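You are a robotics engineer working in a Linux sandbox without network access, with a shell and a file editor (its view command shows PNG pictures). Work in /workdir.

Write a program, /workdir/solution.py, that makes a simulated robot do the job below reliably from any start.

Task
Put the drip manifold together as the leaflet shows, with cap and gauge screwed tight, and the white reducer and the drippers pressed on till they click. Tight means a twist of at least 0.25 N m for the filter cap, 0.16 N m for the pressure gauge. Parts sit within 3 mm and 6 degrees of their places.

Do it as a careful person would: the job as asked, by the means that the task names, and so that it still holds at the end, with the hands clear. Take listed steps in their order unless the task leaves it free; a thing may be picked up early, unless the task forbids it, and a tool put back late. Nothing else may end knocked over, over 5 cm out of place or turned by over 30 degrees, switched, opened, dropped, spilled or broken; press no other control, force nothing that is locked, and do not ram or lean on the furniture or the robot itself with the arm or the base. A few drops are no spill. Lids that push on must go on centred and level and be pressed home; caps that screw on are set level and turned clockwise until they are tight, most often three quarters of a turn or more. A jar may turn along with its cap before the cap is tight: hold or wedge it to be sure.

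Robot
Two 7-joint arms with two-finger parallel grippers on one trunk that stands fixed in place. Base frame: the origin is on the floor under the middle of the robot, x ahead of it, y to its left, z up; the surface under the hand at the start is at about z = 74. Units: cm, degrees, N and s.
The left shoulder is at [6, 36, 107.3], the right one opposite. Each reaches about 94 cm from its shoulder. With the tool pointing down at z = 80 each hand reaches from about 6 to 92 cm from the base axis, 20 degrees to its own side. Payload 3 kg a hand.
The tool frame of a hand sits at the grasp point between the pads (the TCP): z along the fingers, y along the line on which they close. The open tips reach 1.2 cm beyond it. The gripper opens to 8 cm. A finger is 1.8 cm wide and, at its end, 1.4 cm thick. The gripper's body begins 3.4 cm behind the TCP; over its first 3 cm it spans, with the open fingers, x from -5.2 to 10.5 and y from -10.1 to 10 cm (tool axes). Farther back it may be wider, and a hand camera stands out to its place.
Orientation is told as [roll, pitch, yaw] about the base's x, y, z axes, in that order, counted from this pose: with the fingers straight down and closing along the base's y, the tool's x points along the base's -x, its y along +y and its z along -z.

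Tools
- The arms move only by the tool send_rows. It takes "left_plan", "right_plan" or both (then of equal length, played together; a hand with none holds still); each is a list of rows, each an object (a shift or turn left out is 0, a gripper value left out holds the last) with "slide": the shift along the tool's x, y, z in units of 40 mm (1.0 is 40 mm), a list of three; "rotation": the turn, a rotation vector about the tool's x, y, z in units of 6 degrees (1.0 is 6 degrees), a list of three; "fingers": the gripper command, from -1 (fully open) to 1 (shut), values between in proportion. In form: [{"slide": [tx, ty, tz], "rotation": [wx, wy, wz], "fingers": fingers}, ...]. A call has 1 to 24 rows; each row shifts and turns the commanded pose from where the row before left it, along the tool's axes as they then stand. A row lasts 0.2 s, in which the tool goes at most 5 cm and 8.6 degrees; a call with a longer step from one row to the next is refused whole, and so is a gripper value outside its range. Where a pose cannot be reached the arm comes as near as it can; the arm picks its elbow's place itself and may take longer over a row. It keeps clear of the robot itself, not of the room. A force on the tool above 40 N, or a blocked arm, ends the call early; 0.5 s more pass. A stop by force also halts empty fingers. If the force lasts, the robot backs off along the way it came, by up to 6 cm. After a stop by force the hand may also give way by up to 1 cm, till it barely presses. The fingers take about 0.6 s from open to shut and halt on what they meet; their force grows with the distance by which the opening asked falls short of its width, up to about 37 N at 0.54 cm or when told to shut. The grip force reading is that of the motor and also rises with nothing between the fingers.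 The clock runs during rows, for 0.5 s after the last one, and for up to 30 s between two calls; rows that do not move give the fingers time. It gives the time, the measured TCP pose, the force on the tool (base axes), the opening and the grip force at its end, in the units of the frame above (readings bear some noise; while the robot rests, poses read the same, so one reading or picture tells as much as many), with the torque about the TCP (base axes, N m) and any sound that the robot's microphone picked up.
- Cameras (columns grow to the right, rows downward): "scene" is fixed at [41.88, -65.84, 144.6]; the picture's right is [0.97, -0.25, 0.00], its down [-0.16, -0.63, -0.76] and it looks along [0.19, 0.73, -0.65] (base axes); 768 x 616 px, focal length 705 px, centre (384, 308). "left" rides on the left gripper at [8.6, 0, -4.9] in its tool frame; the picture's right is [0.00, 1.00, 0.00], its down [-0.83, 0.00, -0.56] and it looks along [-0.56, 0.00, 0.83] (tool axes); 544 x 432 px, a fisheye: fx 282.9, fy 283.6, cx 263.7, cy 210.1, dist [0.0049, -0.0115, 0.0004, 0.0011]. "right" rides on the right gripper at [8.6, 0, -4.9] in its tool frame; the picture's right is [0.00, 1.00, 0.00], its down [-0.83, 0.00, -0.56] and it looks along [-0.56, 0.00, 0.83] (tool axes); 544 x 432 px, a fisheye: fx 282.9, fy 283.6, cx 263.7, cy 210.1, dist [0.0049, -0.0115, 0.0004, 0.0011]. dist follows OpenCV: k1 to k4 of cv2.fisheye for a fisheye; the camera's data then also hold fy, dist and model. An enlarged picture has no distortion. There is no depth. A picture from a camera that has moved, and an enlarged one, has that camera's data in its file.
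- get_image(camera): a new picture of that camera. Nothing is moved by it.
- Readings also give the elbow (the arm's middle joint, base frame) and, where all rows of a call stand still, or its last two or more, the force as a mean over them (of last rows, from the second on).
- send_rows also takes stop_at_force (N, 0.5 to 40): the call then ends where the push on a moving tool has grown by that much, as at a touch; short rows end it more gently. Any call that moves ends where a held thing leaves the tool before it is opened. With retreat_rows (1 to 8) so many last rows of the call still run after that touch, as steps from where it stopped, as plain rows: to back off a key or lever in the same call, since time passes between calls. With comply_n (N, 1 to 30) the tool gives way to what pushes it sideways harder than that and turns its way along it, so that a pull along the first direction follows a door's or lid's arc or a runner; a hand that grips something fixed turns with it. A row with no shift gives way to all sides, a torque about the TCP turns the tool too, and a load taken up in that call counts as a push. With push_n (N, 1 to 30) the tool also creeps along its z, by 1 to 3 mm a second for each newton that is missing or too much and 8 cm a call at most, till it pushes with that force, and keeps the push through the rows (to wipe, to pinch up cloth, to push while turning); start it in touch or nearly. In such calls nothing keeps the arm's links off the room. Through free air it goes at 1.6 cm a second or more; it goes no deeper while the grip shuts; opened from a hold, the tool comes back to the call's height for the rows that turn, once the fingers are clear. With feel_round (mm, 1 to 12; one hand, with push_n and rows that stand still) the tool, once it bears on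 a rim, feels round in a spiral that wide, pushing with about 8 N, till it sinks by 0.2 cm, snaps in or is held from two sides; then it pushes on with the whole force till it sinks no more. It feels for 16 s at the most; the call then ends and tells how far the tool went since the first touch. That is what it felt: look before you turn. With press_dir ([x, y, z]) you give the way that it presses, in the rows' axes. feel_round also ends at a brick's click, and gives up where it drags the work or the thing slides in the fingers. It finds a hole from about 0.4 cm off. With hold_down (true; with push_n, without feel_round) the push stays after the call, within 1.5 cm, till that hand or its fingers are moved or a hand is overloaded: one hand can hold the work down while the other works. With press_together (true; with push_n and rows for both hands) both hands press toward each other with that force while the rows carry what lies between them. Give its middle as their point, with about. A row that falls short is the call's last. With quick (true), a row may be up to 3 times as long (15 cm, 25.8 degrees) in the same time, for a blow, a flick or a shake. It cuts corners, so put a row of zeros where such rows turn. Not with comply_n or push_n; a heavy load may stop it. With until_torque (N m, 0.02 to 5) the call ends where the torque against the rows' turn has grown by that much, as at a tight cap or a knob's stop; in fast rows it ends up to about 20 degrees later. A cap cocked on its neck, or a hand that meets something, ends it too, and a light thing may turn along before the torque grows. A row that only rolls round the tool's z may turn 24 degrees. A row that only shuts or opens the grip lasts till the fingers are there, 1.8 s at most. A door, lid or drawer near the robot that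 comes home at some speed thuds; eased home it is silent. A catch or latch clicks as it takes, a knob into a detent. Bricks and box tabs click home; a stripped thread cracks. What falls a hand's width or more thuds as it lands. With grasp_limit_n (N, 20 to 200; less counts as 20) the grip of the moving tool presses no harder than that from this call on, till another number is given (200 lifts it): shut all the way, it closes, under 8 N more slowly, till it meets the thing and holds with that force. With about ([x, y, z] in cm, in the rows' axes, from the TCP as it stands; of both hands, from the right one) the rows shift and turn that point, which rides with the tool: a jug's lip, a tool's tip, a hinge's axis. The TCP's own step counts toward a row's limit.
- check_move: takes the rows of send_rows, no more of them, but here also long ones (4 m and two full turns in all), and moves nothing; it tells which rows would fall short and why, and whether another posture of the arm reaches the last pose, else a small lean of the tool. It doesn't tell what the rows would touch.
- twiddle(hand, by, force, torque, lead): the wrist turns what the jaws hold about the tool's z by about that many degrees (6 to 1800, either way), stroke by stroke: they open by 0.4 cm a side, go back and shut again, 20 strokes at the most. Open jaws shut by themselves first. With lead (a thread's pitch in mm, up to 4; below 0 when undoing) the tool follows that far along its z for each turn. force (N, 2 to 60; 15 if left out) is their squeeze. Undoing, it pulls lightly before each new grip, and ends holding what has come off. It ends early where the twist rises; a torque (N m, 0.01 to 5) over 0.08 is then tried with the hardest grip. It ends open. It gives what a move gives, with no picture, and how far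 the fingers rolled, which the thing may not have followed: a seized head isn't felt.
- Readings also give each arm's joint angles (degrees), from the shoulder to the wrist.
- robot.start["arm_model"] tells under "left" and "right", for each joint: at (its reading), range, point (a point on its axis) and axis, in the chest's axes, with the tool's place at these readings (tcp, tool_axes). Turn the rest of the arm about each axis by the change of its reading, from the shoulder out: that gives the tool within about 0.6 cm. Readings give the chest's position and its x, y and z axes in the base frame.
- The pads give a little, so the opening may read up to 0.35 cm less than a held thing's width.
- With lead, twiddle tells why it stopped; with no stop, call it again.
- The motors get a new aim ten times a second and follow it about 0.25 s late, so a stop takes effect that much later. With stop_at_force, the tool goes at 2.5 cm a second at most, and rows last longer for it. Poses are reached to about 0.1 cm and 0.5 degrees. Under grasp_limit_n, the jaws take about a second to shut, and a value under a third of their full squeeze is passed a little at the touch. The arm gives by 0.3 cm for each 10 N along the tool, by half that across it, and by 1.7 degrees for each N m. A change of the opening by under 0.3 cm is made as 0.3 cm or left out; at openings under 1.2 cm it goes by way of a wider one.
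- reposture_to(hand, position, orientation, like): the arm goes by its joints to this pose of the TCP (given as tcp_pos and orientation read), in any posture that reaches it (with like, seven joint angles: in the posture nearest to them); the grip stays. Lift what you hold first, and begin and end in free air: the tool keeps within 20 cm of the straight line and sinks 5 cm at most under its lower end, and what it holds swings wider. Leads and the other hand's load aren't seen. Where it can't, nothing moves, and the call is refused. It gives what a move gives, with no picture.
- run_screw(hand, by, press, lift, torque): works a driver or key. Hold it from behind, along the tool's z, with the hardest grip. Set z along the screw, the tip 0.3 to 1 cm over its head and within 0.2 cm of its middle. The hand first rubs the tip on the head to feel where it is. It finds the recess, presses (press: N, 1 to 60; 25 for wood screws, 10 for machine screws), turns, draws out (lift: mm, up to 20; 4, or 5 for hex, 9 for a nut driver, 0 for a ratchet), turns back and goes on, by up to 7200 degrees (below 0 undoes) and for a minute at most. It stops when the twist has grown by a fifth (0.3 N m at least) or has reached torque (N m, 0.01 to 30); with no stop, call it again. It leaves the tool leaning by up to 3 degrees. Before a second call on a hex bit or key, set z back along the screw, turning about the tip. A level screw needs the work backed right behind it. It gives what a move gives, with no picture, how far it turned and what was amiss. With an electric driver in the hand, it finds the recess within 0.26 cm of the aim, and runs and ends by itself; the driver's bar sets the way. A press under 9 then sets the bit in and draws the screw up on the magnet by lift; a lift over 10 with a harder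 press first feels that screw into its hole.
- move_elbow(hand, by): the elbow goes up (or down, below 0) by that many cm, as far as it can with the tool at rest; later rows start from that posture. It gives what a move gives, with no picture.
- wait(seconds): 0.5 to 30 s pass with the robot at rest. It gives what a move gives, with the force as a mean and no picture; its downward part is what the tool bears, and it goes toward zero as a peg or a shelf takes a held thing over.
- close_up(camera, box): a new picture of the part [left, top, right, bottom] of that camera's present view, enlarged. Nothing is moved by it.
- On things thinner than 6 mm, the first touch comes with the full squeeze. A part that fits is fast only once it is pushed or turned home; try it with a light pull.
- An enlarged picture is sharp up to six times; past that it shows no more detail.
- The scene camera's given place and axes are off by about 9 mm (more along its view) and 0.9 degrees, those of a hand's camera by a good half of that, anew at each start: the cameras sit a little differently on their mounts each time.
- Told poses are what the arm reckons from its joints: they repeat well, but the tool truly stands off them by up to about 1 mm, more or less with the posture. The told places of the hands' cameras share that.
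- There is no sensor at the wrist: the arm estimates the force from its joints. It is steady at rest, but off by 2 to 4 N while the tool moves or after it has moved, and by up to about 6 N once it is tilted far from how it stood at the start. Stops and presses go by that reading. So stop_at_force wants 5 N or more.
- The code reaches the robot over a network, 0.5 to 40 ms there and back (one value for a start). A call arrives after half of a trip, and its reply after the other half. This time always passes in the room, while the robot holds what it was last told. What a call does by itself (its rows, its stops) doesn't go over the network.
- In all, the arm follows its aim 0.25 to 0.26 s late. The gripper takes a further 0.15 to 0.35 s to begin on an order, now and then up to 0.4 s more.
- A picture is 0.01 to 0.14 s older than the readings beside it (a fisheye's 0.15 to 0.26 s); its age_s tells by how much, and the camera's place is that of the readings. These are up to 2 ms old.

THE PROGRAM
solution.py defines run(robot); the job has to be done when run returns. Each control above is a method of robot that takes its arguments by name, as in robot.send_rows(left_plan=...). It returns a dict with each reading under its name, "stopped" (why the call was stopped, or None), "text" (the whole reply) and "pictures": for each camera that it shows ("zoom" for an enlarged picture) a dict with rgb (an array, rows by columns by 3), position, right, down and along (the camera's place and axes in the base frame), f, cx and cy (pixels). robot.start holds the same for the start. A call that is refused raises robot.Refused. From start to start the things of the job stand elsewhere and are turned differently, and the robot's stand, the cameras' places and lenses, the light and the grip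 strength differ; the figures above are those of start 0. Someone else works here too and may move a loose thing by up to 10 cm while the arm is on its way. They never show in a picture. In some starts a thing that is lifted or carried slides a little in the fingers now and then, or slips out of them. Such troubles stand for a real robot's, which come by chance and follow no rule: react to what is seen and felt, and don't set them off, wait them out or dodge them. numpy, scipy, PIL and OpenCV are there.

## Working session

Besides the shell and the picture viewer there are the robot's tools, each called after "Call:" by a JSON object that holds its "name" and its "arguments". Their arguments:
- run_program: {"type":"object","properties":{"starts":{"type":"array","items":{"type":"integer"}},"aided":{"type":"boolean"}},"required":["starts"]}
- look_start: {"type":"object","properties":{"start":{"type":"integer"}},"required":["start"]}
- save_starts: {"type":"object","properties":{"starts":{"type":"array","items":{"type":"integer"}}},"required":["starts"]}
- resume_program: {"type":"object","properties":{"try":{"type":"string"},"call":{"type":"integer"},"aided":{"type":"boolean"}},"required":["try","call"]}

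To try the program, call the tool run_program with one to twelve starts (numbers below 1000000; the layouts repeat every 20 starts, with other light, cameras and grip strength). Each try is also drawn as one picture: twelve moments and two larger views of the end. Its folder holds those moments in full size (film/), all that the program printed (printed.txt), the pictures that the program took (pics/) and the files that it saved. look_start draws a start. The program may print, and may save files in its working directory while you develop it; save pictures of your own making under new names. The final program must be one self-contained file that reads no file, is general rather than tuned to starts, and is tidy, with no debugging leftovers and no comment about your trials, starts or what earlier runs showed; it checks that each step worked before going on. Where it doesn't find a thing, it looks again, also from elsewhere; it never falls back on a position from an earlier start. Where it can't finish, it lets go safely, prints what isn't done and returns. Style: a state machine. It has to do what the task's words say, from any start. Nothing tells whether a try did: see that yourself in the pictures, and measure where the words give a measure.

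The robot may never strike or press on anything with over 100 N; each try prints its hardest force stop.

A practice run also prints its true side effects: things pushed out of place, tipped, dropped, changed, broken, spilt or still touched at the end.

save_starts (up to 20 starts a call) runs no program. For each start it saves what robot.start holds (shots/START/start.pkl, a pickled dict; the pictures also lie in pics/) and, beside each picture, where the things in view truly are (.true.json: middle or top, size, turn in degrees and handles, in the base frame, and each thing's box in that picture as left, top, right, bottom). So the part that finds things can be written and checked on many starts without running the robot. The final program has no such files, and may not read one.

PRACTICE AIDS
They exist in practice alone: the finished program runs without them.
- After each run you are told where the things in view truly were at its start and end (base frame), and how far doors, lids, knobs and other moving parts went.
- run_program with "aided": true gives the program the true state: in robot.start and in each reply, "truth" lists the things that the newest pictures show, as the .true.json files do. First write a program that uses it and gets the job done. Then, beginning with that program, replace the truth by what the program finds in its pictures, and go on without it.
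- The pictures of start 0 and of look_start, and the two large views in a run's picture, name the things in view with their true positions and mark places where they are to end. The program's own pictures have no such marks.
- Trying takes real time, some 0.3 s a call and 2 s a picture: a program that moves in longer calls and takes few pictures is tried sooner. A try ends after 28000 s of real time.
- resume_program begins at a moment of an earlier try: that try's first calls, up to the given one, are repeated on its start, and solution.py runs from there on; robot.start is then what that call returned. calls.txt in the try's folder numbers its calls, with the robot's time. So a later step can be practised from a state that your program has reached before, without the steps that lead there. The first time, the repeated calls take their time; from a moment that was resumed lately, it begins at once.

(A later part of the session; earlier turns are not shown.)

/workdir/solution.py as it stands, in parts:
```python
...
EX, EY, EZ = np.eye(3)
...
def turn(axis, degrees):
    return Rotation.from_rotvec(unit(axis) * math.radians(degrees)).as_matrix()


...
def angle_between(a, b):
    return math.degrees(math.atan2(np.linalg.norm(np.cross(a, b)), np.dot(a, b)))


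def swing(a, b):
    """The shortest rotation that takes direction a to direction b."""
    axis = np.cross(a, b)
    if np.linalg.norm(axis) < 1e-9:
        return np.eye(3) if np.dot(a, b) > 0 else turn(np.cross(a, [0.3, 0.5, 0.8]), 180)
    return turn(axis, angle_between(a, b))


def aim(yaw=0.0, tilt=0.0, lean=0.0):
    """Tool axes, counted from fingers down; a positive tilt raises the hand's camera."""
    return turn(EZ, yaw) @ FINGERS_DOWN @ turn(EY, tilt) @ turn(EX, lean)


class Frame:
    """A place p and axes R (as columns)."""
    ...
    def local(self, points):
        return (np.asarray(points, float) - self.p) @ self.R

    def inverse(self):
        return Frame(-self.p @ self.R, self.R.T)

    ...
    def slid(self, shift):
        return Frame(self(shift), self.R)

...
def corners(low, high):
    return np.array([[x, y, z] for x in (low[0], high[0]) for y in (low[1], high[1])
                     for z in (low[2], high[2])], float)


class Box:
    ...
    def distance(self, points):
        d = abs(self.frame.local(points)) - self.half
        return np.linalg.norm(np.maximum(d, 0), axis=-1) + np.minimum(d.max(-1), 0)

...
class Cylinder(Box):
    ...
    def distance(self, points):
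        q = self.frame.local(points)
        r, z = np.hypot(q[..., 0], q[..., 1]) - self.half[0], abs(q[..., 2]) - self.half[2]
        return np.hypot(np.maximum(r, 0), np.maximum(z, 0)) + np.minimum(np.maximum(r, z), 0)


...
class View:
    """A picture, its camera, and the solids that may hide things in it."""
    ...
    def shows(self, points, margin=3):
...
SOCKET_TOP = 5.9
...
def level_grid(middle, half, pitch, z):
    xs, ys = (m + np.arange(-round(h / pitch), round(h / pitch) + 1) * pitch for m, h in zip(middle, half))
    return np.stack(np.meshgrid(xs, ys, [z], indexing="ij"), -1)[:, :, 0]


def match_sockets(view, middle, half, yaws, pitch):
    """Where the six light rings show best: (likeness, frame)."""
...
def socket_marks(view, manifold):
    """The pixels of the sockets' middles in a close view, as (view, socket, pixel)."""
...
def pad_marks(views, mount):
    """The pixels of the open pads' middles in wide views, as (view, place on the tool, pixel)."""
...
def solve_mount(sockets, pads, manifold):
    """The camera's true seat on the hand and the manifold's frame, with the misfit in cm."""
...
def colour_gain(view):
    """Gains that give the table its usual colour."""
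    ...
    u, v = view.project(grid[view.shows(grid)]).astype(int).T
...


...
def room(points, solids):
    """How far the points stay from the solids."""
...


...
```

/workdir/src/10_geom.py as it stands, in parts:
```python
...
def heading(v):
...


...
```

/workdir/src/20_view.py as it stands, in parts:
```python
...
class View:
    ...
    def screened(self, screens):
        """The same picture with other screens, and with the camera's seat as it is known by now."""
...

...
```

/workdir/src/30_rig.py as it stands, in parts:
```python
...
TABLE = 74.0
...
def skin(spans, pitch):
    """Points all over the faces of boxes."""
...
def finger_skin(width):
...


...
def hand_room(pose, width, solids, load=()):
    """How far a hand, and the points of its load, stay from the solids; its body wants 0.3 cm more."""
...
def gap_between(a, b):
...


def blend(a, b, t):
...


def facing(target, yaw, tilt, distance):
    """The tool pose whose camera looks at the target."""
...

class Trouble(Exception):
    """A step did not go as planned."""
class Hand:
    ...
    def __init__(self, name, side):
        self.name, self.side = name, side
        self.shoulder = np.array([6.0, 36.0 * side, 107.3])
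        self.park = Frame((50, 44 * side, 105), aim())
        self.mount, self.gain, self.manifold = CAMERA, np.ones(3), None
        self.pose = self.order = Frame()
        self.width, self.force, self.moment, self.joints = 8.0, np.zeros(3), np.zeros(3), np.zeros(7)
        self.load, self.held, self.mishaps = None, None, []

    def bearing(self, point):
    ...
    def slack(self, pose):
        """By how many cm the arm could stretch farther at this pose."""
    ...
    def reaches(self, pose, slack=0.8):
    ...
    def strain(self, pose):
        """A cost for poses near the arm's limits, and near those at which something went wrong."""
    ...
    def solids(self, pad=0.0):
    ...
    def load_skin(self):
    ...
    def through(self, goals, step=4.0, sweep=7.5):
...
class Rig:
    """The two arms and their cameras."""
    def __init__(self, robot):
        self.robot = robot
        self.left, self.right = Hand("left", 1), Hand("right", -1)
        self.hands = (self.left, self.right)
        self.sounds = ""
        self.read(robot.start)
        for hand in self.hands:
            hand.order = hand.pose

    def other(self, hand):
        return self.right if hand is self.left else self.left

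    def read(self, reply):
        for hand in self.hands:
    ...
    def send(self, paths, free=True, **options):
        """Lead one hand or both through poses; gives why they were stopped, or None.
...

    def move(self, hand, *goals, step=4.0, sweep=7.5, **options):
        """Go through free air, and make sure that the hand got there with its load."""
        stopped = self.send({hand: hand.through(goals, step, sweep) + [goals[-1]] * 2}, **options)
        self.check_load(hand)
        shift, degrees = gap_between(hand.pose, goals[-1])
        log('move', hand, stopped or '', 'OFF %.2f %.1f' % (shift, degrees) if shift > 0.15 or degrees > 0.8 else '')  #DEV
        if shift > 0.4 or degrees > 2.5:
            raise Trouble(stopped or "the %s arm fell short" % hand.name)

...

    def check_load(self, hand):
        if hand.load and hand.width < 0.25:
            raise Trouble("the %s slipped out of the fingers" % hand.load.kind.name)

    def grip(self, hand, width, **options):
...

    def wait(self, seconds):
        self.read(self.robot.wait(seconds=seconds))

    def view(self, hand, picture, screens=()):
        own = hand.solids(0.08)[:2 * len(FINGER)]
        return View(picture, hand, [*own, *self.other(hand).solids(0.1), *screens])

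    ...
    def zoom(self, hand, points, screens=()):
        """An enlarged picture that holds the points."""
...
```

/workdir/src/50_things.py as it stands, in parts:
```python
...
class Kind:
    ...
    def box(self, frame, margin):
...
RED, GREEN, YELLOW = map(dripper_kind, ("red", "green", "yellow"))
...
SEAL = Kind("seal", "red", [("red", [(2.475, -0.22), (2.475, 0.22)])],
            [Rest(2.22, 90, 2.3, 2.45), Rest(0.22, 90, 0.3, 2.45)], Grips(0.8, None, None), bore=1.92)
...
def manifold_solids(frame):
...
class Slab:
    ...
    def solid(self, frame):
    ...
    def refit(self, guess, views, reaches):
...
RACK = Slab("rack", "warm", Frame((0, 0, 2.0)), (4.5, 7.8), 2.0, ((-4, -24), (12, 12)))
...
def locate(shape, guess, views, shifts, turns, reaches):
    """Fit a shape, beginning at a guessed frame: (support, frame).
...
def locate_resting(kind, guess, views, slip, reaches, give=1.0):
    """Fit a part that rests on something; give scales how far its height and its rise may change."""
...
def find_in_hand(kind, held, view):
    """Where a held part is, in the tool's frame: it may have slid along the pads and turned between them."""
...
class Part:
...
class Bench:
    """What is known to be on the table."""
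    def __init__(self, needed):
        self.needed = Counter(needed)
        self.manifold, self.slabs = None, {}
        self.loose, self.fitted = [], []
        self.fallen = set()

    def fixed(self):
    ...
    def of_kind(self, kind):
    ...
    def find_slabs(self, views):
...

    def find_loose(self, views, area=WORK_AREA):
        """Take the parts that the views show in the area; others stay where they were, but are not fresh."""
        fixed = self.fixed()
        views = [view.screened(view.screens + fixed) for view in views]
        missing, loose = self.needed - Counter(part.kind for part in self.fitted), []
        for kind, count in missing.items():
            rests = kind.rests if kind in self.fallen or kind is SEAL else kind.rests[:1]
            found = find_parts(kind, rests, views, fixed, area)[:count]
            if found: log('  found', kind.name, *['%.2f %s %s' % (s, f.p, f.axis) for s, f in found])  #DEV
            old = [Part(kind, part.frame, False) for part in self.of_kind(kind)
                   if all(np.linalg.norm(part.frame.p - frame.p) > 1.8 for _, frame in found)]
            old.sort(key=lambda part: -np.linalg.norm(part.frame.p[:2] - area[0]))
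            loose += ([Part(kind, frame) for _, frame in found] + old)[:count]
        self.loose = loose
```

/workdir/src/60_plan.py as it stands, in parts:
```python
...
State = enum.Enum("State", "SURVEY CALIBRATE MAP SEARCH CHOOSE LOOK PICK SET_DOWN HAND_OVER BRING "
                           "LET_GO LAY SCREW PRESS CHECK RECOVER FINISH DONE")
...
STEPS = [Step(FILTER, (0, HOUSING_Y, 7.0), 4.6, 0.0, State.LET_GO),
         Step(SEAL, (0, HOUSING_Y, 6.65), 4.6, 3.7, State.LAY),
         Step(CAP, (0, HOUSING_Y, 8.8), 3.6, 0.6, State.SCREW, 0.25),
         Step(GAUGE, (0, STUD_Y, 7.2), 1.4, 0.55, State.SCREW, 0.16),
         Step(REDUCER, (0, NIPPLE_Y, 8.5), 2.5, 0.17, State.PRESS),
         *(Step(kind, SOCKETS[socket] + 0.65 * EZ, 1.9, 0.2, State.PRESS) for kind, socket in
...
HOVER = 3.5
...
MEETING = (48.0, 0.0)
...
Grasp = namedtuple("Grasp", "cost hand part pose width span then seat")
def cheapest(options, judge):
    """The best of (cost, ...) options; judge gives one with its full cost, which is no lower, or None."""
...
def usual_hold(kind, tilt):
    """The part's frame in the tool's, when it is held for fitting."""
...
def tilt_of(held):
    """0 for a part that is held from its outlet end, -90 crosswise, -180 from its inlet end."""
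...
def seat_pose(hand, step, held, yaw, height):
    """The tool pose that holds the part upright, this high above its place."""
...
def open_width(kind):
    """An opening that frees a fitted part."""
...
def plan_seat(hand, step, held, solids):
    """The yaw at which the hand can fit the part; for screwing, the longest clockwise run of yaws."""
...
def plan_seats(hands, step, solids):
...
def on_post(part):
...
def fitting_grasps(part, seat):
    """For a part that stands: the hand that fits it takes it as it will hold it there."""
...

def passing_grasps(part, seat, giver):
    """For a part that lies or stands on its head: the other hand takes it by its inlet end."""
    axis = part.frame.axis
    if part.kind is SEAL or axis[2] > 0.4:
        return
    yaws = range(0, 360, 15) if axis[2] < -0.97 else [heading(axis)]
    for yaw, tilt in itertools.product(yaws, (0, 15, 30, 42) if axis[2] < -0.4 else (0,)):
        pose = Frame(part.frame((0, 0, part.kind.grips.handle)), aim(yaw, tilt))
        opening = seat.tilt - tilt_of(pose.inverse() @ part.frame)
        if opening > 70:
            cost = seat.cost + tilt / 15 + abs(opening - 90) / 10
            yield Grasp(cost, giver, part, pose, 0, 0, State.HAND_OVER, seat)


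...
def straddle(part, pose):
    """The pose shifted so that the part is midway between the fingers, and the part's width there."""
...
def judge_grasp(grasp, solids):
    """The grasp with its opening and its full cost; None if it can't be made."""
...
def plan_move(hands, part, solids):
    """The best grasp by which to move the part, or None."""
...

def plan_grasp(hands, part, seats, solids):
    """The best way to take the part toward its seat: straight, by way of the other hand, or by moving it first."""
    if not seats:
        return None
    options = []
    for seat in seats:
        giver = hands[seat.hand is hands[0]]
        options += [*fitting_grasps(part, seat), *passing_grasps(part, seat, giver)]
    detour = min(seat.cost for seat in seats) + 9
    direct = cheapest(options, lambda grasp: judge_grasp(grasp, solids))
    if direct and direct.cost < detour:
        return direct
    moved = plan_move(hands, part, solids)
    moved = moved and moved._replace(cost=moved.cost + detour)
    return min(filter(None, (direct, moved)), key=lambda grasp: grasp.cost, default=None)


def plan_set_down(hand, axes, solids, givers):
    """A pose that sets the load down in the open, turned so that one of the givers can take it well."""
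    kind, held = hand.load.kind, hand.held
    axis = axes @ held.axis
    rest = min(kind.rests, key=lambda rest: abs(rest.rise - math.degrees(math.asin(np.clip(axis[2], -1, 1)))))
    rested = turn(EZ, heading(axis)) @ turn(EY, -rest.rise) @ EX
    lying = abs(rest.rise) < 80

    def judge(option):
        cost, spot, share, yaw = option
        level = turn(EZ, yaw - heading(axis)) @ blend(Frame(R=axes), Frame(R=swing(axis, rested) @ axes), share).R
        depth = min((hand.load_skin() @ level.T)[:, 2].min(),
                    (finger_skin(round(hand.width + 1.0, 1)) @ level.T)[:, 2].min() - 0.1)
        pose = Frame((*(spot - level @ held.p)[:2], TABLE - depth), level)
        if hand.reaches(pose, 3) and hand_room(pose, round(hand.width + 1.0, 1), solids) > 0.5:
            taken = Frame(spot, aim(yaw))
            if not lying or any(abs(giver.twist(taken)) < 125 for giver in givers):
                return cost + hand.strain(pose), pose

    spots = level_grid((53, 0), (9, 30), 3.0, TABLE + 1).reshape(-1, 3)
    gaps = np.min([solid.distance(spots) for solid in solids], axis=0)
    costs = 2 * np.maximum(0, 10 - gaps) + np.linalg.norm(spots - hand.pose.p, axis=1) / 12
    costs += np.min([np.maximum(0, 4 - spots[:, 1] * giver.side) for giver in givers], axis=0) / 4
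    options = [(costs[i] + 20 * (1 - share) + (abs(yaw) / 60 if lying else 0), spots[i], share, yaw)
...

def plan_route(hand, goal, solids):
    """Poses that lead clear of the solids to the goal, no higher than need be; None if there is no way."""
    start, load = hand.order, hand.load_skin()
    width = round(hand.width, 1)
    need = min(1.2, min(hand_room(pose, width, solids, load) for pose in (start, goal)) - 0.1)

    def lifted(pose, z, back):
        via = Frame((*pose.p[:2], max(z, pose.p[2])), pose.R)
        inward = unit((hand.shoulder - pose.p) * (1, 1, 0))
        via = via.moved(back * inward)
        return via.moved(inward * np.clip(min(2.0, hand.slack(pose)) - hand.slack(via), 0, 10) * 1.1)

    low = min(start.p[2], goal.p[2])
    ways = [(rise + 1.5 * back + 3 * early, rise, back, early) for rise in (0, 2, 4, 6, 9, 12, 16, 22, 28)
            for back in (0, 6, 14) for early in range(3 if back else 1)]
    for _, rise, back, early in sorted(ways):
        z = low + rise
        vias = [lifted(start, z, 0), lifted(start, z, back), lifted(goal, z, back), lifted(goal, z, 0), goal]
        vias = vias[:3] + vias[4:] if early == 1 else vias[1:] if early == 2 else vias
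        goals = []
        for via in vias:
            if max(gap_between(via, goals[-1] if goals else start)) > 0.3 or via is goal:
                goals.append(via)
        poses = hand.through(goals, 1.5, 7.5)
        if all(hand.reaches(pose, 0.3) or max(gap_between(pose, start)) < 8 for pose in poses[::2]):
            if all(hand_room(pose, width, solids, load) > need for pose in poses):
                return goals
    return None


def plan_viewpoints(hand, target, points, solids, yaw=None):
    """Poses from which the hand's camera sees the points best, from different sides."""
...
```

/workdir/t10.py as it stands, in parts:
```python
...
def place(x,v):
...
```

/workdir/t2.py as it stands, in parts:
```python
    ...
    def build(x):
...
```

View /workdir/v/m.png

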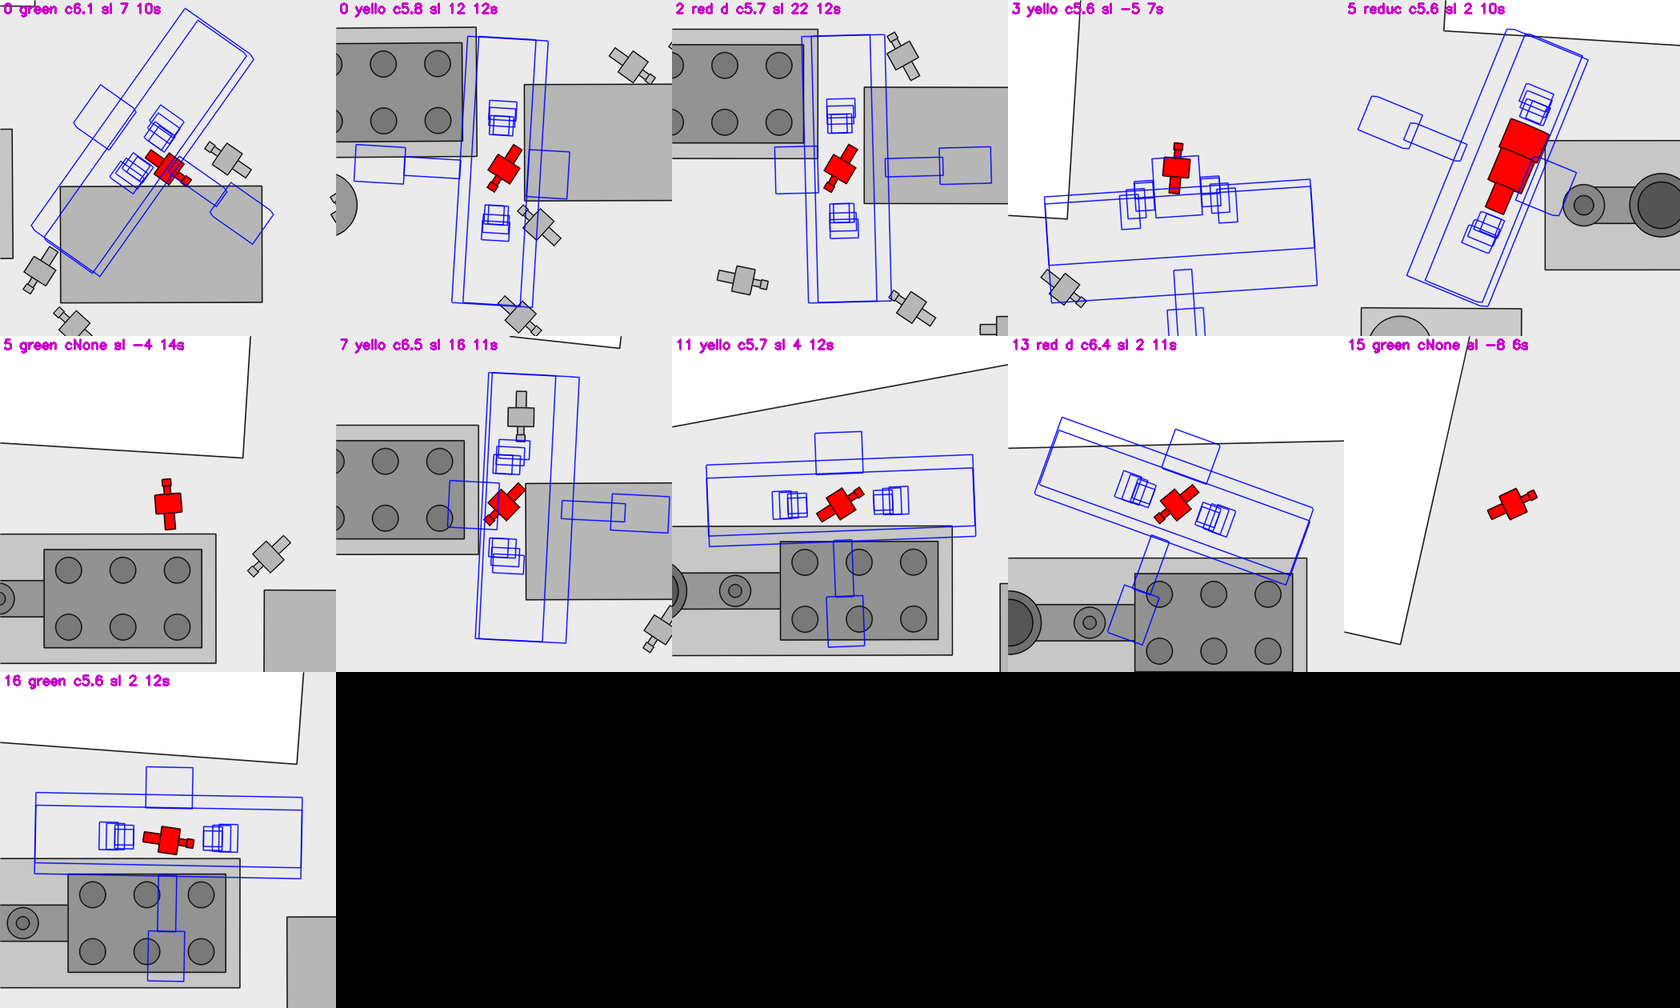

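```bash
cd /workdir && python3 - <<'EOF'
p='/workdir/src/60_plan.py'; s=open(p).read()
a=s.index('def plan_grasp'); b=s.index('def plan_route')
new='''def plan_grasp(hands, part, seats, solids):
    """The best way for one of the hands to take the part toward its seat: straight, passed on, or moved first."""
    options = [grasp for seat in seats for grasp in (*fitting_grasps(part, seat), *passing_grasps(part, seat))
               if grasp.hand in hands]
    detour = min(seat.cost for seat in seats) + 8
    direct = cheapest(options, lambda grasp: judge_grasp(grasp, solids))
    if direct and direct.cost < detour:
        return direct
    moved = plan_move(hands, part, solids)
    moved = moved and moved._replace(cost=moved.cost + detour)
    return min(filter(None, (direct, moved)), key=lambda grasp: grasp.cost, default=None)


def plan_set_down(hand, axes, width, solids, picker):
    """A pose that sets the load down in the open, turned so that the picker, and best both hands, can take it."""
    kind, held = hand.load.kind, hand.held
    axis = axes @ held.axis
    rise = math.degrees(math.asin(np.clip(axis[2], -1, 1)))
    rise = min([rest.rise for rest in kind.rests] + [-90] * (kind is SEAL), key=lambda other: abs(other - rise))
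    rested = Frame(R=swing(axis, turn(EZ, heading(axis)) @ turn(EY, -rise) @ EX) @ axes)
    lying = abs(rise) < 80

    def judge(option):
        cost, spot, share, yaw = option
        level = turn(EZ, yaw - heading(axis)) @ blend(Frame(R=axes), rested, share).R
        depth = min((hand.load_skin() @ level.T)[:, 2].min(), (finger_skin(round(width, 1)) @ level.T)[:, 2].min() - 0.08)
        pose = Frame((*(spot - level @ held.p)[:2], TABLE - depth), level)
        if hand.reaches(pose, 3) and hand_room(pose, width, solids) > 0.5:
            for taker in (hand, hand.other):
                taken = Frame(spot, aim(yaw if lying else taker.bearing(spot)))
                cost += (20 if taker is picker else 2) * (taker.strain(taken) > 1 or not taker.reaches(taken))
            return cost + hand.strain(pose) + gap_between(Frame(R=level), Frame(R=hand.pose.R))[1] / 200, pose

    spots = level_grid((53, 0), (9, 30), 3.0, TABLE + 1).reshape(-1, 3)
    gaps = np.min([solid.distance(spots) for solid in solids], axis=0)
    costs = 2 * np.maximum(0, 10 - gaps) + np.linalg.norm(spots - hand.pose.p, axis=1) / 12
    costs += np.maximum(0, abs(spots[:, 1] - (10 * picker.side if picker else 0)) - 16) / 3
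    options = [(costs[i] + 20 * (1 - share) + lying * abs(yaw) / 60, spots[i], share, yaw)
               for i in np.argsort(costs)[:10] if gaps[i] > 4.5
               for share in (1, 0.75, 0.5, 0.25, 0) for yaw in range(-180, 180, 15)]
    best = cheapest(options, judge)
    return best and best[1]


def plan_meeting(giver, tilt, solids):
    """The giver's pose and the taker's axes for passing the load on, the two hands in a V."""
    kind = giver.load.kind
    half = (tilt - tilt_of(giver.held)) / 2
    axes = aim(90 * giver.side, -half)
    for z in np.arange(TABLE + 7, TABLE + 30):
        pose = Frame((*MEETING, z), aim(-90 * giver.side, -half))
        taking = Frame((pose @ giver.held)((0, 0, kind.grips.hold)), axes)
        if min(hand_room(pose, 6.0, solids, giver.load_skin()), hand_room(taking, 6.0, solids)) > 1.5:
            break
    return pose, axes


'''
s=s[:a]+new+s[b:]
s=s.replace("def passing_grasps(part, seat, giver):","def passing_grasps(part, seat):").replace("yield Grasp(cost, giver, part, pose, 0, 0, State.HAND_OVER, seat)","yield Grasp(cost, seat.hand.other, part, pose, 0, 0, State.HAND_OVER, seat)")
open(p,'w').write(s)

p='/workdir/src/30_rig.py'; s=open(p).read()
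s=s.replace('''        self.hands = (self.left, self.right)
''','''        self.hands = (self.left, self.right)
        self.left.other, self.right.other = self.right, self.left
''',1)
s=s.replace('''    def other(self, hand):
        return self.right if hand is self.left else self.left

''','',1).replace("*self.other(hand).solids(0.1)","*hand.other.solids(0.1)")
s=s.replace("self.name, self.side = name, side\n","self.name, self.side, self.other = name, side, None\n",1)
a=s.index("    def move(self"); b=s.index("    def check_load")
s=s[:a]+'''    def move(self, hand, *goals, step=4.0, sweep=7.5):
        """Go through free air, and make sure that the hand got there with its load."""
        for _ in range(2):
            stopped = self.send({hand: hand.through(goals, step, sweep) + [goals[-1]] * 2})
            shift, degrees = gap_between(hand.pose, goals[-1])
            log('move', hand, stopped or '', 'OFF %.2f %.1f' % (shift, degrees) if shift > 0.15 or degrees > 0.8 else '')  #DEV
            self.check_load(hand)
            if shift < 0.3 and degrees < 2:
                return
            if shift > 2 or degrees > 10:
                break
            goals = goals[-1:]
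        hand.mishaps.append(goals[-1])
        raise Trouble(stopped or "the %s arm fell short" % hand.name)

    def feel(self, hand, goal, force=6, step=0.45):
        """Go to the goal, or to a touch that a second try confirms; gives how far the hand stayed short."""
        short = math.inf
        for _ in range(4):
            before = short
            stopped = self.send({hand: hand.through([goal], step) + [goal]}, free=False, stop_at_force=force)
            short = gap_between(hand.pose, goal)[0]
            log('feel', hand, 'short %.2f' % short, (stopped or '')[:70])  #DEV
            self.check_load(hand)
            if not stopped or short < 0.12 or before - short < 0.08:
                break
        return short

'''+s[b:]
s=s.replace('''    def wait(self, seconds):''','''    def shut(self, hand, force=20):
        self.grip(hand, 0, grasp_limit_n=force)

    def release(self, hand, width):
        """Take the strain off the arm, and open."""
        self.send({hand: [hand.pose]}, free=False)
        hand.load = None
        self.grip(hand, width)
        hand.order = hand.pose

    def untwist(self, hand):
        """Bring the shoulder's joints, which can wind up against each other, back to the middle."""
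        if max(abs(hand.joints[[0, 2, 4]])) > 75:
            try:
                self.read(self.robot.reposture_to(hand=hand.name, position=hand.park.p.tolist(), orientation=[0, 0, 0],
                                                  like=[0, -15, 0, 140, 0, 56, 0]))
                log('untwist', hand)  #DEV
            except self.robot.Refused as refusal:
                print("the arm stays as it is:", refusal)
            hand.order = hand.pose

    def wait(self, seconds):''',1)
open(p,'w').write(s)
EOF
cat > src/70_job.py <<'EOF'
# ---------------------------------------------------------------- the job

SURVEY_POSES = [(56, 17, 108, 0, 12), (52, 42, 106, 0, 18), (73, 40, 106, -25, 0)]
NOOKS = [(8, -3), (7, 12), (6, 25), (3, -22), (-1, -9), (-9, 6), (18, -24), (14, 38), (-14, -34), (-16, 44)]
TRIES_PER_STEP = 10


class Job:
    """The state machine: each state is the method of its name, and gives the next state."""

    def __init__(self, robot):
        self.rig, self.bench = Rig(robot), Bench(step.kind for step in STEPS)
        self.steps, self.tries = list(STEPS), 0
        self.views, self.early = [], None
        self.seats, self.grasp, self.hand, self.seat = [], None, None, None
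        for hand in self.rig.hands:
            hand.gain = colour_gain(View(robot.start["pictures"][hand.name], hand))
            self.views.append(self.rig.view(hand, robot.start["pictures"][hand.name]))

    @property
    def step(self):
        return self.steps[0]

    def run(self):
        state = State.SURVEY
        while state is not State.DONE:
            try:
                log('==', state.name, self.step.kind.name if self.steps else '')  #DEV
                state = getattr(self, state.name.lower())()
            except (Trouble, self.rig.robot.Refused) as trouble:
                print("trouble in %s: %s" % (state.name, trouble))
                self.tries += 1
                state = State.RECOVER if self.tries < TRIES_PER_STEP else State.FINISH

    # ---- getting about

    def obstacles(self, hand):
        return self.bench.solids() + hand.other.solids(1.0)

    def travel(self, hand, goal):
        goals = plan_route(hand, goal, self.obstacles(hand))
        if not goals:
            hand.mishaps.append(goal)
            raise Trouble("the %s hand has no free way" % hand.name)
        self.rig.move(hand, *goals)

    def park(self, hand):
        if gap_between(hand.pose, hand.park)[0] > 1:
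            self.travel(hand, hand.park)
            self.rig.untwist(hand)

    def take_over(self, hand):
        """This hand works next; the other one keeps out of its way."""
        self.hand, self.bench.manifold = hand, hand.manifold or self.bench.manifold
        self.park(hand.other)

    def open_wide(self, hand):
        if hand.width < 7.8:
            self.rig.grip(hand, 8.0)

    # ---- finding things

    def survey(self):
        """Look at the whole table with both hands."""
        for hand in self.rig.hands:
            if self.bench.manifold:
                self.park(hand)
            self.open_wide(hand)
        shift = (-3.0, 2.0, 1.5) * np.array(self.tries % 3)
        for x, y, z, yaw, tilt in SURVEY_POSES:
            self.move_both({hand: Frame(np.add((x, y, z), shift) * (1, hand.side, 1), aim(yaw * hand.side, tilt))
                            for hand in self.rig.hands})
            self.views += [self.rig.look(hand) for hand in self.rig.hands]
        self.move_both({hand: hand.park for hand in self.rig.hands})
        return State.MAP if all(hand.manifold for hand in self.rig.hands) else State.CALIBRATE

    def move_both(self, goals):
        stopped = self.rig.send({hand: hand.through([goal]) + [goal] * 3 for hand, goal in goals.items()})
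        if stopped:
            raise Trouble(stopped)

    def calibrate(self):
        """Find the manifold; its sockets then tell each hand where its camera sits and where the manifold is."""
        likeness, manifold = max((match_sockets(view, (70, -5), (20, 34), range(-16, 17, 4), 0.2)
                                  for view in self.views), key=lambda found: found[0])
        log('manifold %.2f' % likeness, manifold.p)  #DEV
        if likeness < 0.45:
            raise Trouble("the manifold is not in sight")
        self.bench.manifold = manifold
        self.bench.find_slabs(self.views)
        for hand in self.rig.hands:
            self.take_over(hand)
            marks, target = [], manifold(SOCKET_TOP * EZ)
            for swerve, tilt in ((-60, 5), (0, 18), (60, 5)):
                poses = (facing(target, hand.bearing(target) + swerve * (1 - k / 40), tilt - k, 24 + k / 2)
                         for k in range(self.tries, 40))
                for pose in poses:
                    if hand.reaches(pose, 1.5) and pose.p[2] > TABLE + 17 and hand_room(pose, 8.0, self.obstacles(hand)) > 2.5:
                        self.travel(hand, pose)
                        marks += socket_marks(self.rig.zoom(hand, manifold(corners((-5, -7, 5), (5, 7, 6)))), manifold)
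                        self.views += [self.rig.look(hand)] if swerve else []
                        break
            if len(marks) < 10:
                raise Trouble("the sockets don't show clearly")
            mount, manifold, _ = solve_mount(marks, [], manifold)
            pads = pad_marks([view for view in self.views if view.hand is hand], mount)
            mount, manifold, misfit = solve_mount(marks, pads, manifold)
            log('calibrated', len(marks), len(pads), manifold.p, mount.p, round(misfit, 3))  #DEV
            if misfit > 0.03:
                raise Trouble("the views of the sockets don't agree")
            hand.mount, hand.manifold = mount, manifold
        self.bench.find_slabs(self.views)
        return State.MAP

    def map(self):
        self.bench.find_loose(self.views)
        self.bench.loose = [part for part in self.bench.loose if part.fresh]
        self.views = []
        return State.CHOOSE

    def search(self):
        """Look closely into the nooks in which the survey may miss a part."""
        kind = self.step.kind
        self.bench.fallen.add(kind)
        for x, y in NOOKS:
            spot = self.bench.manifold((x, y, 1))
            hand = max(self.rig.hands, key=lambda hand: hand.slack(Frame(spot, aim())))
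            self.take_over(hand)
            self.open_wide(hand)
            points = spot + corners((-2, -4, 0), (2, 4, 0.5))
            for pose in itertools.islice(plan_viewpoints(hand, spot, points, self.obstacles(hand)), 1):
                self.travel(hand, pose)
                self.bench.find_loose([self.rig.look(hand)], (spot[:2], (18, 18)))
            if self.bench.of_kind(kind):
                return State.CHOOSE
        self.tries += 3
        raise Trouble("no %s is to be found" % kind.name)

    def choose(self):
        """Settle which part is taken next, by which hand and how."""
        if not self.steps:
            return State.FINISH
        if not self.bench.of_kind(self.step.kind):
            return State.SEARCH
        self.seats = plan_seats(self.rig.hands, self.step, self.bench.solids())
        if self.early is None:
            self.early = [part.frame.p for part in self.bench.loose if self.would_be_shut_in(part)]
        parts = self.bench.of_kind(self.step.kind)
        if self.early:
            spot = self.early.pop()
            parts = [min(self.bench.loose, key=lambda part: np.linalg.norm(part.frame.p - spot))]
        elif not self.seats:
            parts = []
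        grasps = [self.plan(self.rig.hands, part) for part in parts]
        self.grasp = min(filter(None, grasps), key=lambda grasp: grasp.cost, default=None) or self.make_room(parts)
        log('chosen', self.grasp)  #DEV
        return State.LOOK

    def plan(self, hands, part):
        if part.kind is self.step.kind and self.seats:
            return plan_grasp(hands, part, self.seats, self.bench.solids(part))
        return plan_move(hands, part, self.bench.solids(part))

    def would_be_shut_in(self, part):
        """Whether the parts that are fitted before it will keep the hands from this one."""
        earlier = itertools.takewhile(lambda step: step.kind is not part.kind, self.steps)
        steps = [*earlier, next(step for step in self.steps if step.kind is part.kind)]
        steps = steps if part.kind in (RED, GREEN, YELLOW) else steps[:-1]
        added = [solid for step in steps for solid in step.kind.solids(Frame(self.bench.manifold(step.place)))]
        if part.kind is SEAL or room(part.frame.p, added) > 13:
            return False
        later = plan_move(self.rig.hands, part, self.bench.fixed() + added)
        if later and later.cost < 7:
            return False
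        now = plan_move(self.rig.hands, part, self.bench.solids(part))
        return bool(now) and (not later or later.cost > now.cost + 2)

    def make_room(self, parts):
        """A grasp on a neighbour that keeps the hands from the parts, or from their place."""
        spots = [part.frame.p for part in parts] or [self.bench.manifold(self.step.place)]
        gaps = {part: min(np.linalg.norm(part.frame.p - spot) for spot in spots)
                for part in self.bench.loose if part not in parts and not on_post(part)}
        for part in sorted(gaps, key=gaps.get):
            grasp = gaps[part] < 12 and plan_move(self.rig.hands, part, self.bench.solids(part))
            if grasp:
                return grasp
        self.tries += 3
        raise Trouble("no hand can get at the %s" % self.step.kind.name)

    def look(self):
        """See the chosen part and what lies round it from close by, and plan the grasp anew."""
        hand, known = self.grasp.hand, self.grasp.part
        kind, views, found = known.kind, [], []
        self.take_over(hand)
        self.open_wide(hand)
        yaw = heading(-self.grasp.pose.R[:, 0])
        poses = plan_viewpoints(hand, known.frame.p, known.frame(kind.skin[::7]),
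                                self.bench.solids(known) + hand.other.solids(1.0), yaw)
        for pose in itertools.islice(poses, 3):
            self.travel(hand, pose)
            views.append(self.rig.look(hand))
            self.bench.find_loose(views, (known.frame.p[:2], (14, 14)))
            found = [part for part in self.bench.of_kind(kind) if part.fresh]
            if found:
                break
        if not found:
            self.bench.fallen.add(kind)
            self.bench.astray = True
            raise Trouble("the %s is no longer where it was" % kind.name)
        part = min(found, key=lambda part: np.linalg.norm(part.frame.p - known.frame.p))
        self.bench.refit_rack(views[-1])
        self.sharpen(hand, part)
        if np.linalg.norm(part.frame.p - known.frame.p) > 1.0:
            self.tries += 0.25
            return State.CHOOSE if self.tries < TRIES_PER_STEP else State.FINISH
        self.grasp = self.plan([hand], part)
        log('planned', self.grasp)  #DEV
        if not self.grasp:
            raise Trouble("the %s hand can't get at the %s" % (hand.name, kind.name))
        return State.PICK

    def sharpen(self, hand, part):
        """Correct the part's frame from an enlarged picture; False if the part should show but doesn't."""
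        view = self.rig.zoom(hand, part.kind.box(part.frame, 0.9), self.bench.solids(part))
        if view.shows(part.frame(part.kind.skin)).mean() < 0.45:
            log('hidden')  #DEV
            return True
        support, frame = locate_resting(part.kind, part.frame, [view], 0.2, (0.3, 0.2, 0.12, 0.08, 0.05), 0.5)
        log('sharpen %.2f' % support, frame.p - part.frame.p, 'turn %.1f' % angle_between(frame.axis, part.frame.axis), frame.p, frame.axis)  #DEV
        if support < 0.4 or np.linalg.norm(frame.p - part.frame.p) > 0.6:
            return False
        part.frame = frame
        return True

    # ---- handling a part

    def pick(self):
        """Take the part, and make sure by the opening that the fingers hold it as planned."""
        rig, grasp = self.rig, self.grasp
        hand, part, before = grasp.hand, grasp.part, grasp.part.frame
        rig.grip(hand, grasp.width)
        self.travel(hand, grasp.pose.moved(HOVER * EZ))
        if not self.sharpen(hand, part):
            self.tries += 0.5
            return State.LOOK if self.tries < TRIES_PER_STEP else State.FINISH
        turned = turn(EZ, heading(part.frame.axis) - heading(before.axis) if abs(before.axis[2]) < 0.9 else 0)
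        pose = Frame((*part.frame.p[:2], before.p[2]) + turned @ (grasp.pose.p - before.p), turned @ grasp.pose.R)
        if on_post(part):
            pose.p[2] = TABLE + SEAL.rests[0].height + SEAL.grips.hold
        rig.move(hand, pose.moved((HOVER - 0.6) * EZ))
        if rig.feel(hand, pose, force=7, step=0.5) > 0.3:
            hand.mishaps.append(pose)
            raise Trouble("the fingers met something on the way to the %s" % part.kind.name)
        rig.shut(hand)
        held = hand.pose.inverse() @ part.frame
        if on_post(part):
            narrowest, widest, held.p[2] = 1.0, 4.2, 1.08
            self.strip_seal(hand, pose)
        elif grasp.then is State.SET_DOWN:
            narrowest, widest = 0.3, grasp.span + 0.4
        else:
            narrowest, widest = max(0.3, grasp.span - 0.45), grasp.span + 0.3
        if not narrowest < hand.width < widest:
            hand.mishaps.append(pose)
            rig.release(hand, grasp.width)
            raise Trouble("the fingers missed the %s" % part.kind.name)
        if part.kind is not SEAL:
            held.p[1] -= straddle(part, hand.pose)[0].local(hand.pose.p)[1] * -1
        hand.load, hand.held, self.seat = part, held, grasp.seat
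        self.bench.loose.remove(part)
        rig.move(hand, pose.moved(HOVER * EZ), step=1.2)
        return grasp.then

    def strip_seal(self, hand, pose):
        """Draw the pinched seal just over the boss of its post, where it folds flat between the fingers."""
        for lift in (0.64, 0.95):
            self.rig.send({hand: [pose.moved((lift - 0.32) * EZ)] + [pose.moved(lift * EZ)] * 5}, free=False)
            self.rig.wait(0.7)
            log('strip', hand)  #DEV
            if hand.width < 4.2:
                break

    def set_down(self):
        """Put the load where there is room for a better grasp."""
        hand = self.hand
        part, picker = hand.load, None
        if part.kind is self.step.kind and self.seats:
            fitter = min(self.seats, key=lambda seat: seat.cost).hand
            picker = fitter if part.kind is SEAL or (hand.pose @ hand.held).axis[2] > 0.9 else fitter.other
        width = 6.2 if part.kind is SEAL and hand.width > 1.0 else min(8.0, max(1.6, hand.width + 1.5))
        pose = plan_set_down(hand, hand.pose.R, width, self.obstacles(hand), picker)
        if not pose:
            raise Trouble("there is no room to set the %s down" % part.kind.name)
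        self.travel(hand, pose.moved(1.5 * EZ))
        self.rig.feel(hand, pose.moved(-0.03 * EZ), step=0.35)
        part.frame = hand.pose @ hand.held
        self.rig.release(hand, width)
        self.bench.loose.append(part)
        self.rig.move(hand, hand.pose.moved((HOVER + 1) * EZ), step=1.5)
        return State.CHOOSE if self.tries < TRIES_PER_STEP else State.FINISH

    def see_load(self, hand):
        """Look how the part lies in the fingers by now."""
        kind = hand.load.kind
        view = self.rig.zoom(hand, kind.box(hand.pose @ hand.held, 1.0))
        support, held = find_in_hand(kind, hand.held, view)
        shift, degrees = np.linalg.norm(held.p - hand.held.p), angle_between(held.axis, hand.held.axis)
        log('in hand %.2f' % support, held.p - hand.held.p, 'turn %.1f' % degrees, held.p, held.axis)  #DEV
        if support > 0.4:
            hand.held = blend(hand.held, held, 1.0 if shift > 0.2 or degrees > 3 else 0.5)

    def hand_over(self):
        """The other hand takes the part along its axis."""
        rig, giver, taker = self.rig, self.hand, self.hand.other
        part, kind, hold = giver.load, giver.load.kind, usual_hold(giver.load.kind, self.seat.tilt)
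        meeting, axes = plan_meeting(giver, self.seat.tilt, self.bench.solids())
        self.travel(giver, meeting)
        self.see_load(giver)
        frame = giver.pose @ giver.held

        def taking():
            return Frame(frame((0, 0, kind.grips.hold)), swing(axes @ hold.axis, frame.axis) @ axes)

        rig.grip(taker, open_width(kind) + 0.6)
        self.travel(taker, taking().slid((0, 0, -6 - kind.skin[:, 2].max())))
        rig.move(taker, taking().slid((0, 0, -2.5 - kind.skin[:, 2].max())), step=2)
        for _ in range(3):
            rig.check_load(giver)
            view = rig.zoom(taker, kind.box(frame, 0.9))
            support, seen = locate(kind.shaded, frame, [view], 0.15 * np.eye(3),
                                   3 * np.array([axes[:, 1], np.cross(axes[:, 1], frame.axis)]),
                                   (0.4, 0.3, 0.2, 0.1, 0.06, 0.04))
            log('by taker %.2f' % support, seen.p - frame.p, 'turn %.1f' % angle_between(seen.axis, frame.axis))  #DEV
            if support > 0.4:
                frame = seen
                break
            self.see_load(giver)
            frame = giver.pose @ giver.held
        else:
            raise Trouble("the %s doesn't show to the other hand" % kind.name)
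        rig.move(taker, taking().slid((0, 0, -2.4)), step=1.5)
        if rig.feel(taker, taking(), force=7, step=0.5) > 0.35:
            raise Trouble("the hands met before the %s was between the fingers" % kind.name)
        rig.shut(taker)
        if not -0.45 < taker.width - (open_width(kind) - 0.8) < 0.3:
            rig.grip(taker, open_width(kind) + 0.6)
            rig.check_load(giver)
            raise Trouble("the other hand missed the %s" % kind.name)
        taker.load, taker.held, giver.load = part, taker.pose.inverse() @ frame, None
        taker.held.p[1] = 0
        rig.grip(giver, giver.width + 2.2)
        rig.move(giver, giver.pose.slid((0, 0, -8)), step=2)
        self.take_over(taker)
        return State.BRING

    def bring(self):
        """Set the part on its place, till it bears."""
        rig, hand, step = self.rig, self.hand, self.step
        for _ in range(3):
            seat = self.seat = plan_seat(hand, step, hand.held, self.bench.solids()) or self.seat
            self.travel(hand, seat_pose(hand, step, hand.held, seat.yaws[0], step.entry + 0.8))
            self.see_load(hand)
            rig.sounds = ""
            rig.move(hand, seat_pose(hand, step, hand.held, seat.yaws[0], step.entry), step=0.6)
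            lowest = step.touch - (0.0 if step.then is State.LAY else 0.4)
            rig.feel(hand, seat_pose(hand, step, hand.held, seat.yaws[0], lowest), step=0.35)
            height = self.height(hand)
            log('bears at %.2f' % height)  #DEV
            if height < step.touch + 0.35:
                return step.then
            rig.move(hand, hand.pose.moved((step.entry + 0.8 - height) * EZ), step=0.6)
        raise Trouble("the %s doesn't go onto its place" % step.kind.name)

    def height(self, hand):
        """How high the held part is above its place."""
        return (hand.pose(hand.held.p) - hand.manifold(self.step.place))[2]

    # ---- fastening a part

    def let_go(self):
        self.rig.release(self.hand, open_width(self.step.kind))
        return State.CHECK

    def lay(self):
        """Let the seal fall round the filter and the neck."""
        self.rig.release(self.hand, open_width(SEAL))
        self.rig.wait(0.6)
        return State.CHECK

    def screw(self):
        """Turn the part clockwise, stroke by stroke, till it resists with well over the twist asked."""
        rig, hand, step = self.rig, self.hand, self.step
        yaws = np.arange(self.seat.yaws[0], self.seat.yaws[-1] - 1, -8)[:25]
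        axis = Frame(hand.manifold(step.place))
        total, stops = 0.0, 0
        while total < 2200:
            start = hand.order
            poses = [axis @ Frame(R=turn(EZ, yaw - yaws[0])) @ axis.inverse() @ start for yaw in yaws[1:]]
            stopped = rig.send({hand: poses}, free=False, push_n=4, press_dir=(-start.R[2]).tolist(),
                               until_torque=1.8 * step.torque)
            turned = (heading(start.R[:, 1]) - heading(hand.pose.R[:, 1]) + 20) % 360 - 20
            total += turned
            log('stroke %.0f total %.0f' % (turned, total), hand, stopped or '')  #DEV
            hold = usual_hold(step.kind, self.seat.tilt)
            rig.release(hand, open_width(step.kind))
            stops = stops + 1 if stopped and "torque" in stopped and (not stops or turned < 35) else 0
            if stops > 1:
                return State.CHECK
            back = np.arange(yaws[0] - turned + 4, yaws[0], 8)
            rig.send({hand: [seat_pose(hand, step, hold, yaw, 0.3) for yaw in [*back, yaws[0], yaws[0], yaws[0]]]})
            rig.shut(hand)
            if abs(hand.width - (open_width(step.kind) - 0.9)) > 0.4:
                break
        rig.release(hand, open_width(step.kind))
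        raise Trouble("the %s doesn't get tight" % step.kind.name)

    def press(self):
        """Push the part down, a little harder each time, till it clicks."""
        rig, hand = self.rig, self.hand
        rig.shut(hand, 200)
        start, idle = hand.order, hand.force[2]
        for depth in np.arange(0.4, 2.3, 0.2):
            stopped = rig.send({hand: [start.moved(-depth * EZ)] * 2}, free=False)
            log('press %.1f height %.2f' % (depth, self.height(hand)), hand, stopped or '')  #DEV
            if "snap" in rig.sounds or stopped or hand.force[2] - idle > 31:
                break
        rig.release(hand, open_width(self.step.kind))
        if "snap" not in rig.sounds:
            raise Trouble("the %s did not click" % self.step.kind.name)
        return State.CHECK

    def check(self):
        """See that the part sits in its place."""
        rig, hand, step = self.rig, self.hand, self.step
        home = Frame(hand.manifold(step.place))
        rig.move(hand, hand.pose.moved(max(4.0, step.kind.skin[:, 2].max() + 2) * EZ), step=1.5)
        self.open_wide(hand)
        view = rig.zoom(hand, step.kind.box(home, 1.2), self.bench.solids())
        fits = [locate(step.kind.shaded, home.moved(rise * EZ), [view], np.diag([0.05, 0.05, 0.3]),
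                       3 * np.array([EX, EY]), (0.4, 0.3, 0.2, 0.1, 0.06, 0.04)) for rise in (0, 0.6)]
        support, frame = max(fits, key=lambda found: found[0])
        log('check %.2f' % support, frame.p - home.p, 'lean %.1f' % angle_between(frame.axis, EZ))  #DEV
        self.bench.fitted.append(Part(step.kind, home))
        self.steps.pop(0)
        self.tries = 0
        return State.CHOOSE

    # ---- when things go wrong, and the end

    def recover(self):
        """Free the hands, and look afresh if something has fallen or strayed."""
        for hand in sorted(self.rig.hands, key=lambda hand: hand.load is not None):
            hand.order = hand.pose
            if hand.load and hand.width < 0.25:
                self.bench.fallen.add(hand.load.kind)
                self.bench.astray, hand.load = True, None
                self.rig.wait(2.0)
            if self.bench.manifold and gap_between(hand.pose, hand.park)[0] > 1:
                near = np.linalg.norm(hand.pose.p - hand.other.pose.p) < 15
                self.rig.send({hand: hand.through([hand.pose.moved(-6 * hand.pose.axis if near else HOVER * EZ)], 1.5)})
                if hand.load:
                    self.take_over(hand)
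                    self.set_down()
                self.park(hand)
        if self.bench.astray or not all(hand.manifold for hand in self.rig.hands):
            self.bench.astray = False
            return State.SURVEY
        return State.CHOOSE

    def finish(self):
        """Leave the hands empty and clear, and tell what isn't done."""
        for action in (self.recover, self.recover) if self.steps else ():
            try:
                action()
                break
            except (Trouble, self.rig.robot.Refused) as trouble:
                print("trouble in FINISH:", trouble)
        for hand in self.rig.hands if self.bench.manifold else ():
            try:
                self.park(hand)
            except (Trouble, self.rig.robot.Refused) as trouble:
                print("trouble in FINISH:", trouble)
        if self.steps:
            print("Not fitted:", ", ".join(step.kind.name for step in self.steps))
        else:
            print("The manifold is put together.")
        return State.DONE


def run(robot):
    Job(robot).run()
EOF
python3 - <<'EOF'
p='/workdir/src/50_things.py'; s=open(p).read()
s=s.replace("        self.fallen = set()\n","        self.fallen, self.astray = set(), False\n",1)
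s=s.replace('''    def find_loose(self''','''    def refit_rack(self, view):
        if RACK in self.slabs and np.linalg.norm(self.slabs[RACK].p - view.camera.p) < 35:
            view = view.screened(view.screens + manifold_solids(self.manifold))
            self.slabs[RACK] = RACK.refit(self.slabs[RACK], [view], (0.3, 0.25, 0.2, 0.15))

    def find_loose(self''',1)
open(p,'w').write(s)
EOF
cat > exp/hook.py <<'EOF'
import pickle, time, sys, traceback
np.set_printoptions(precision=2, suppress=True, linewidth=250)
SHOTS, LAST, LOG, CALLS, T0 = [], {}, [], [0], time.time()
_view = Rig.view
def _saving(self, hand, picture, screens=()):
    v = _view(self, hand, picture, screens)
    f = sys._getframe(1); names = []
    while f and len(names) < 5: names.append(f.f_code.co_name); f = f.f_back
    ok, png = cv2.imencode('.png', picture['rgb'])
    loads = {h.name: (h.load.kind.name, h.held.p.copy(), h.held.R.copy()) for h in self.hands if h.load}
    SHOTS.append(dict({k: x for k, x in picture.items() if k != 'rgb'}, png=png, cam=hand.name if hand else 'scene', who=names, mount=(hand.mount.p, hand.mount.R) if hand else None,
                      gain=hand.gain if hand else np.ones(3), poses={h.name: (h.pose.p, h.pose.R, h.width) for h in self.hands}, loads=loads,
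                      manifold=(hand.manifold.p, hand.manifold.R) if hand and hand.manifold else None,
                      screens=[(s.frame.p, s.frame.R, s.half) for s in v.screens], time=LAST.get('time')))
    LOG.append('   [pic %d %s %s]' % (len(SHOTS) - 1, SHOTS[-1]['cam'], '<'.join(names[:3])))
    return v
Rig.view = _saving
_read = Rig.read
def _reading(self, reply):
    LAST.clear(); LAST.update(reply)
    if reply.get('heard'): LOG.append('   HEARD %s at %.1f' % (reply['heard'], reply['time']))
    return _read(self, reply)
Rig.read = _reading
def _text(a):
    if isinstance(a, Hand):
        R = a.pose.R
        return '%s %s y%.0f t%.0f F%s M%s w%.2f' % (a.name[0].upper(), a.pose.p, heading(-(swing(a.pose.axis, -EZ) @ R)[:, 0]), math.degrees(math.asin(R[2, 0])), a.force.round(1), a.moment, a.width) + (' J%s' % a.joints.round().astype(int) if VERBOSE_JOINTS else '')
    if isinstance(a, Grasp):
        R = a.pose.R
        return '%s %s %s c%.1f %s y%.0f t%.0f l%.0f w%.2f span%.2f %s' % (a.part.kind.name, a.then.name, a.hand.name, a.cost, a.pose.p, heading(-(swing(a.pose.axis, -EZ) @ R)[:, 0]), math.degrees(math.asin(R[2, 0])), math.degrees(math.asin(R[2, 1])), a.width, a.span,
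            'seat %s t%.0f c%.1f n%d' % (a.seat.hand.name, a.seat.tilt, a.seat.cost, len(a.seat.yaws)) if a.seat else '')
    return str(a)
VERBOSE_JOINTS = True
def log(*a): LOG.append('%6.1f ' % LAST.get('time', 0) + ' '.join(map(_text, a)))
_print = print
def print(*a):
    log('PRINT', *a); _print('%.0f' % LAST.get('time', 0), *[str(x)[:110] for x in a])
def dump():
    pickle.dump(SHOTS, open('shots.pkl', 'wb')); open('log.txt', 'w').write('\n'.join(LOG) + '\n')
_run = run
def run(robot):
    try: _run(robot)
    except Exception: LOG.append(traceback.format_exc()); raise
    finally: _print('robot %.0f s, real %.0f s, cpu %.0f s, %d pics' % (LAST.get('time', 0), time.time() - T0, time.process_time(), len(SHOTS))); dump()
EOF
cat > build.py <<'EOF'
# build.py [final] [extra files]: makes solution.py
import sys,glob
src=''.join(open(f).read() for f in sorted(glob.glob('/workdir/src/[0-9]*.py')))
if 'final' in sys.argv[1:]:
    src=''.join(l for l in src.splitlines(True) if not l.rstrip().endswith('#DEV'))
else:
    src+='\n\n'+''.join(open(f).read() for f in sys.argv[1:]+['/workdir/exp/hook.py'])
compile(src,'solution.py','exec'); open('/workdir/solution.py','w').write(src); print(len(src.splitlines()),'lines')
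EOF
python3 build.py; python3 -m pyflakes solution.py 2>&1 | head; grep -n "fingers\|reposture" runs/022_start2/calls.txt | head -3
```

```text
1855 lines
python3.13: No module named pyflakes
```

```bash
cd /workdir && python3 - <<'EOF'
p='/workdir/src/70_job.py'; s=open(p).read()
s=s.replace('''        held = hand.pose.inverse() @ part.frame
        if on_post(part):''','''        held = (hand.pose if part.kind is SEAL else straddle(part, hand.pose)[0]).inverse() @ part.frame
        if on_post(part):''',1)
s=s.replace('''        if part.kind is not SEAL:
            held.p[1] -= straddle(part, hand.pose)[0].local(hand.pose.p)[1] * -1
''','',1)
open(p,'w').write(s)
EOF
wc -l src/*; python3 build.py
```

```text
  150 src/10_geom.py
  192 src/20_view.py
  262 src/30_rig.py
   89 src/40_manifold.py
  290 src/50_things.py
  335 src/60_plan.py
  489 src/70_job.py
 1807 total
1853 lines
```

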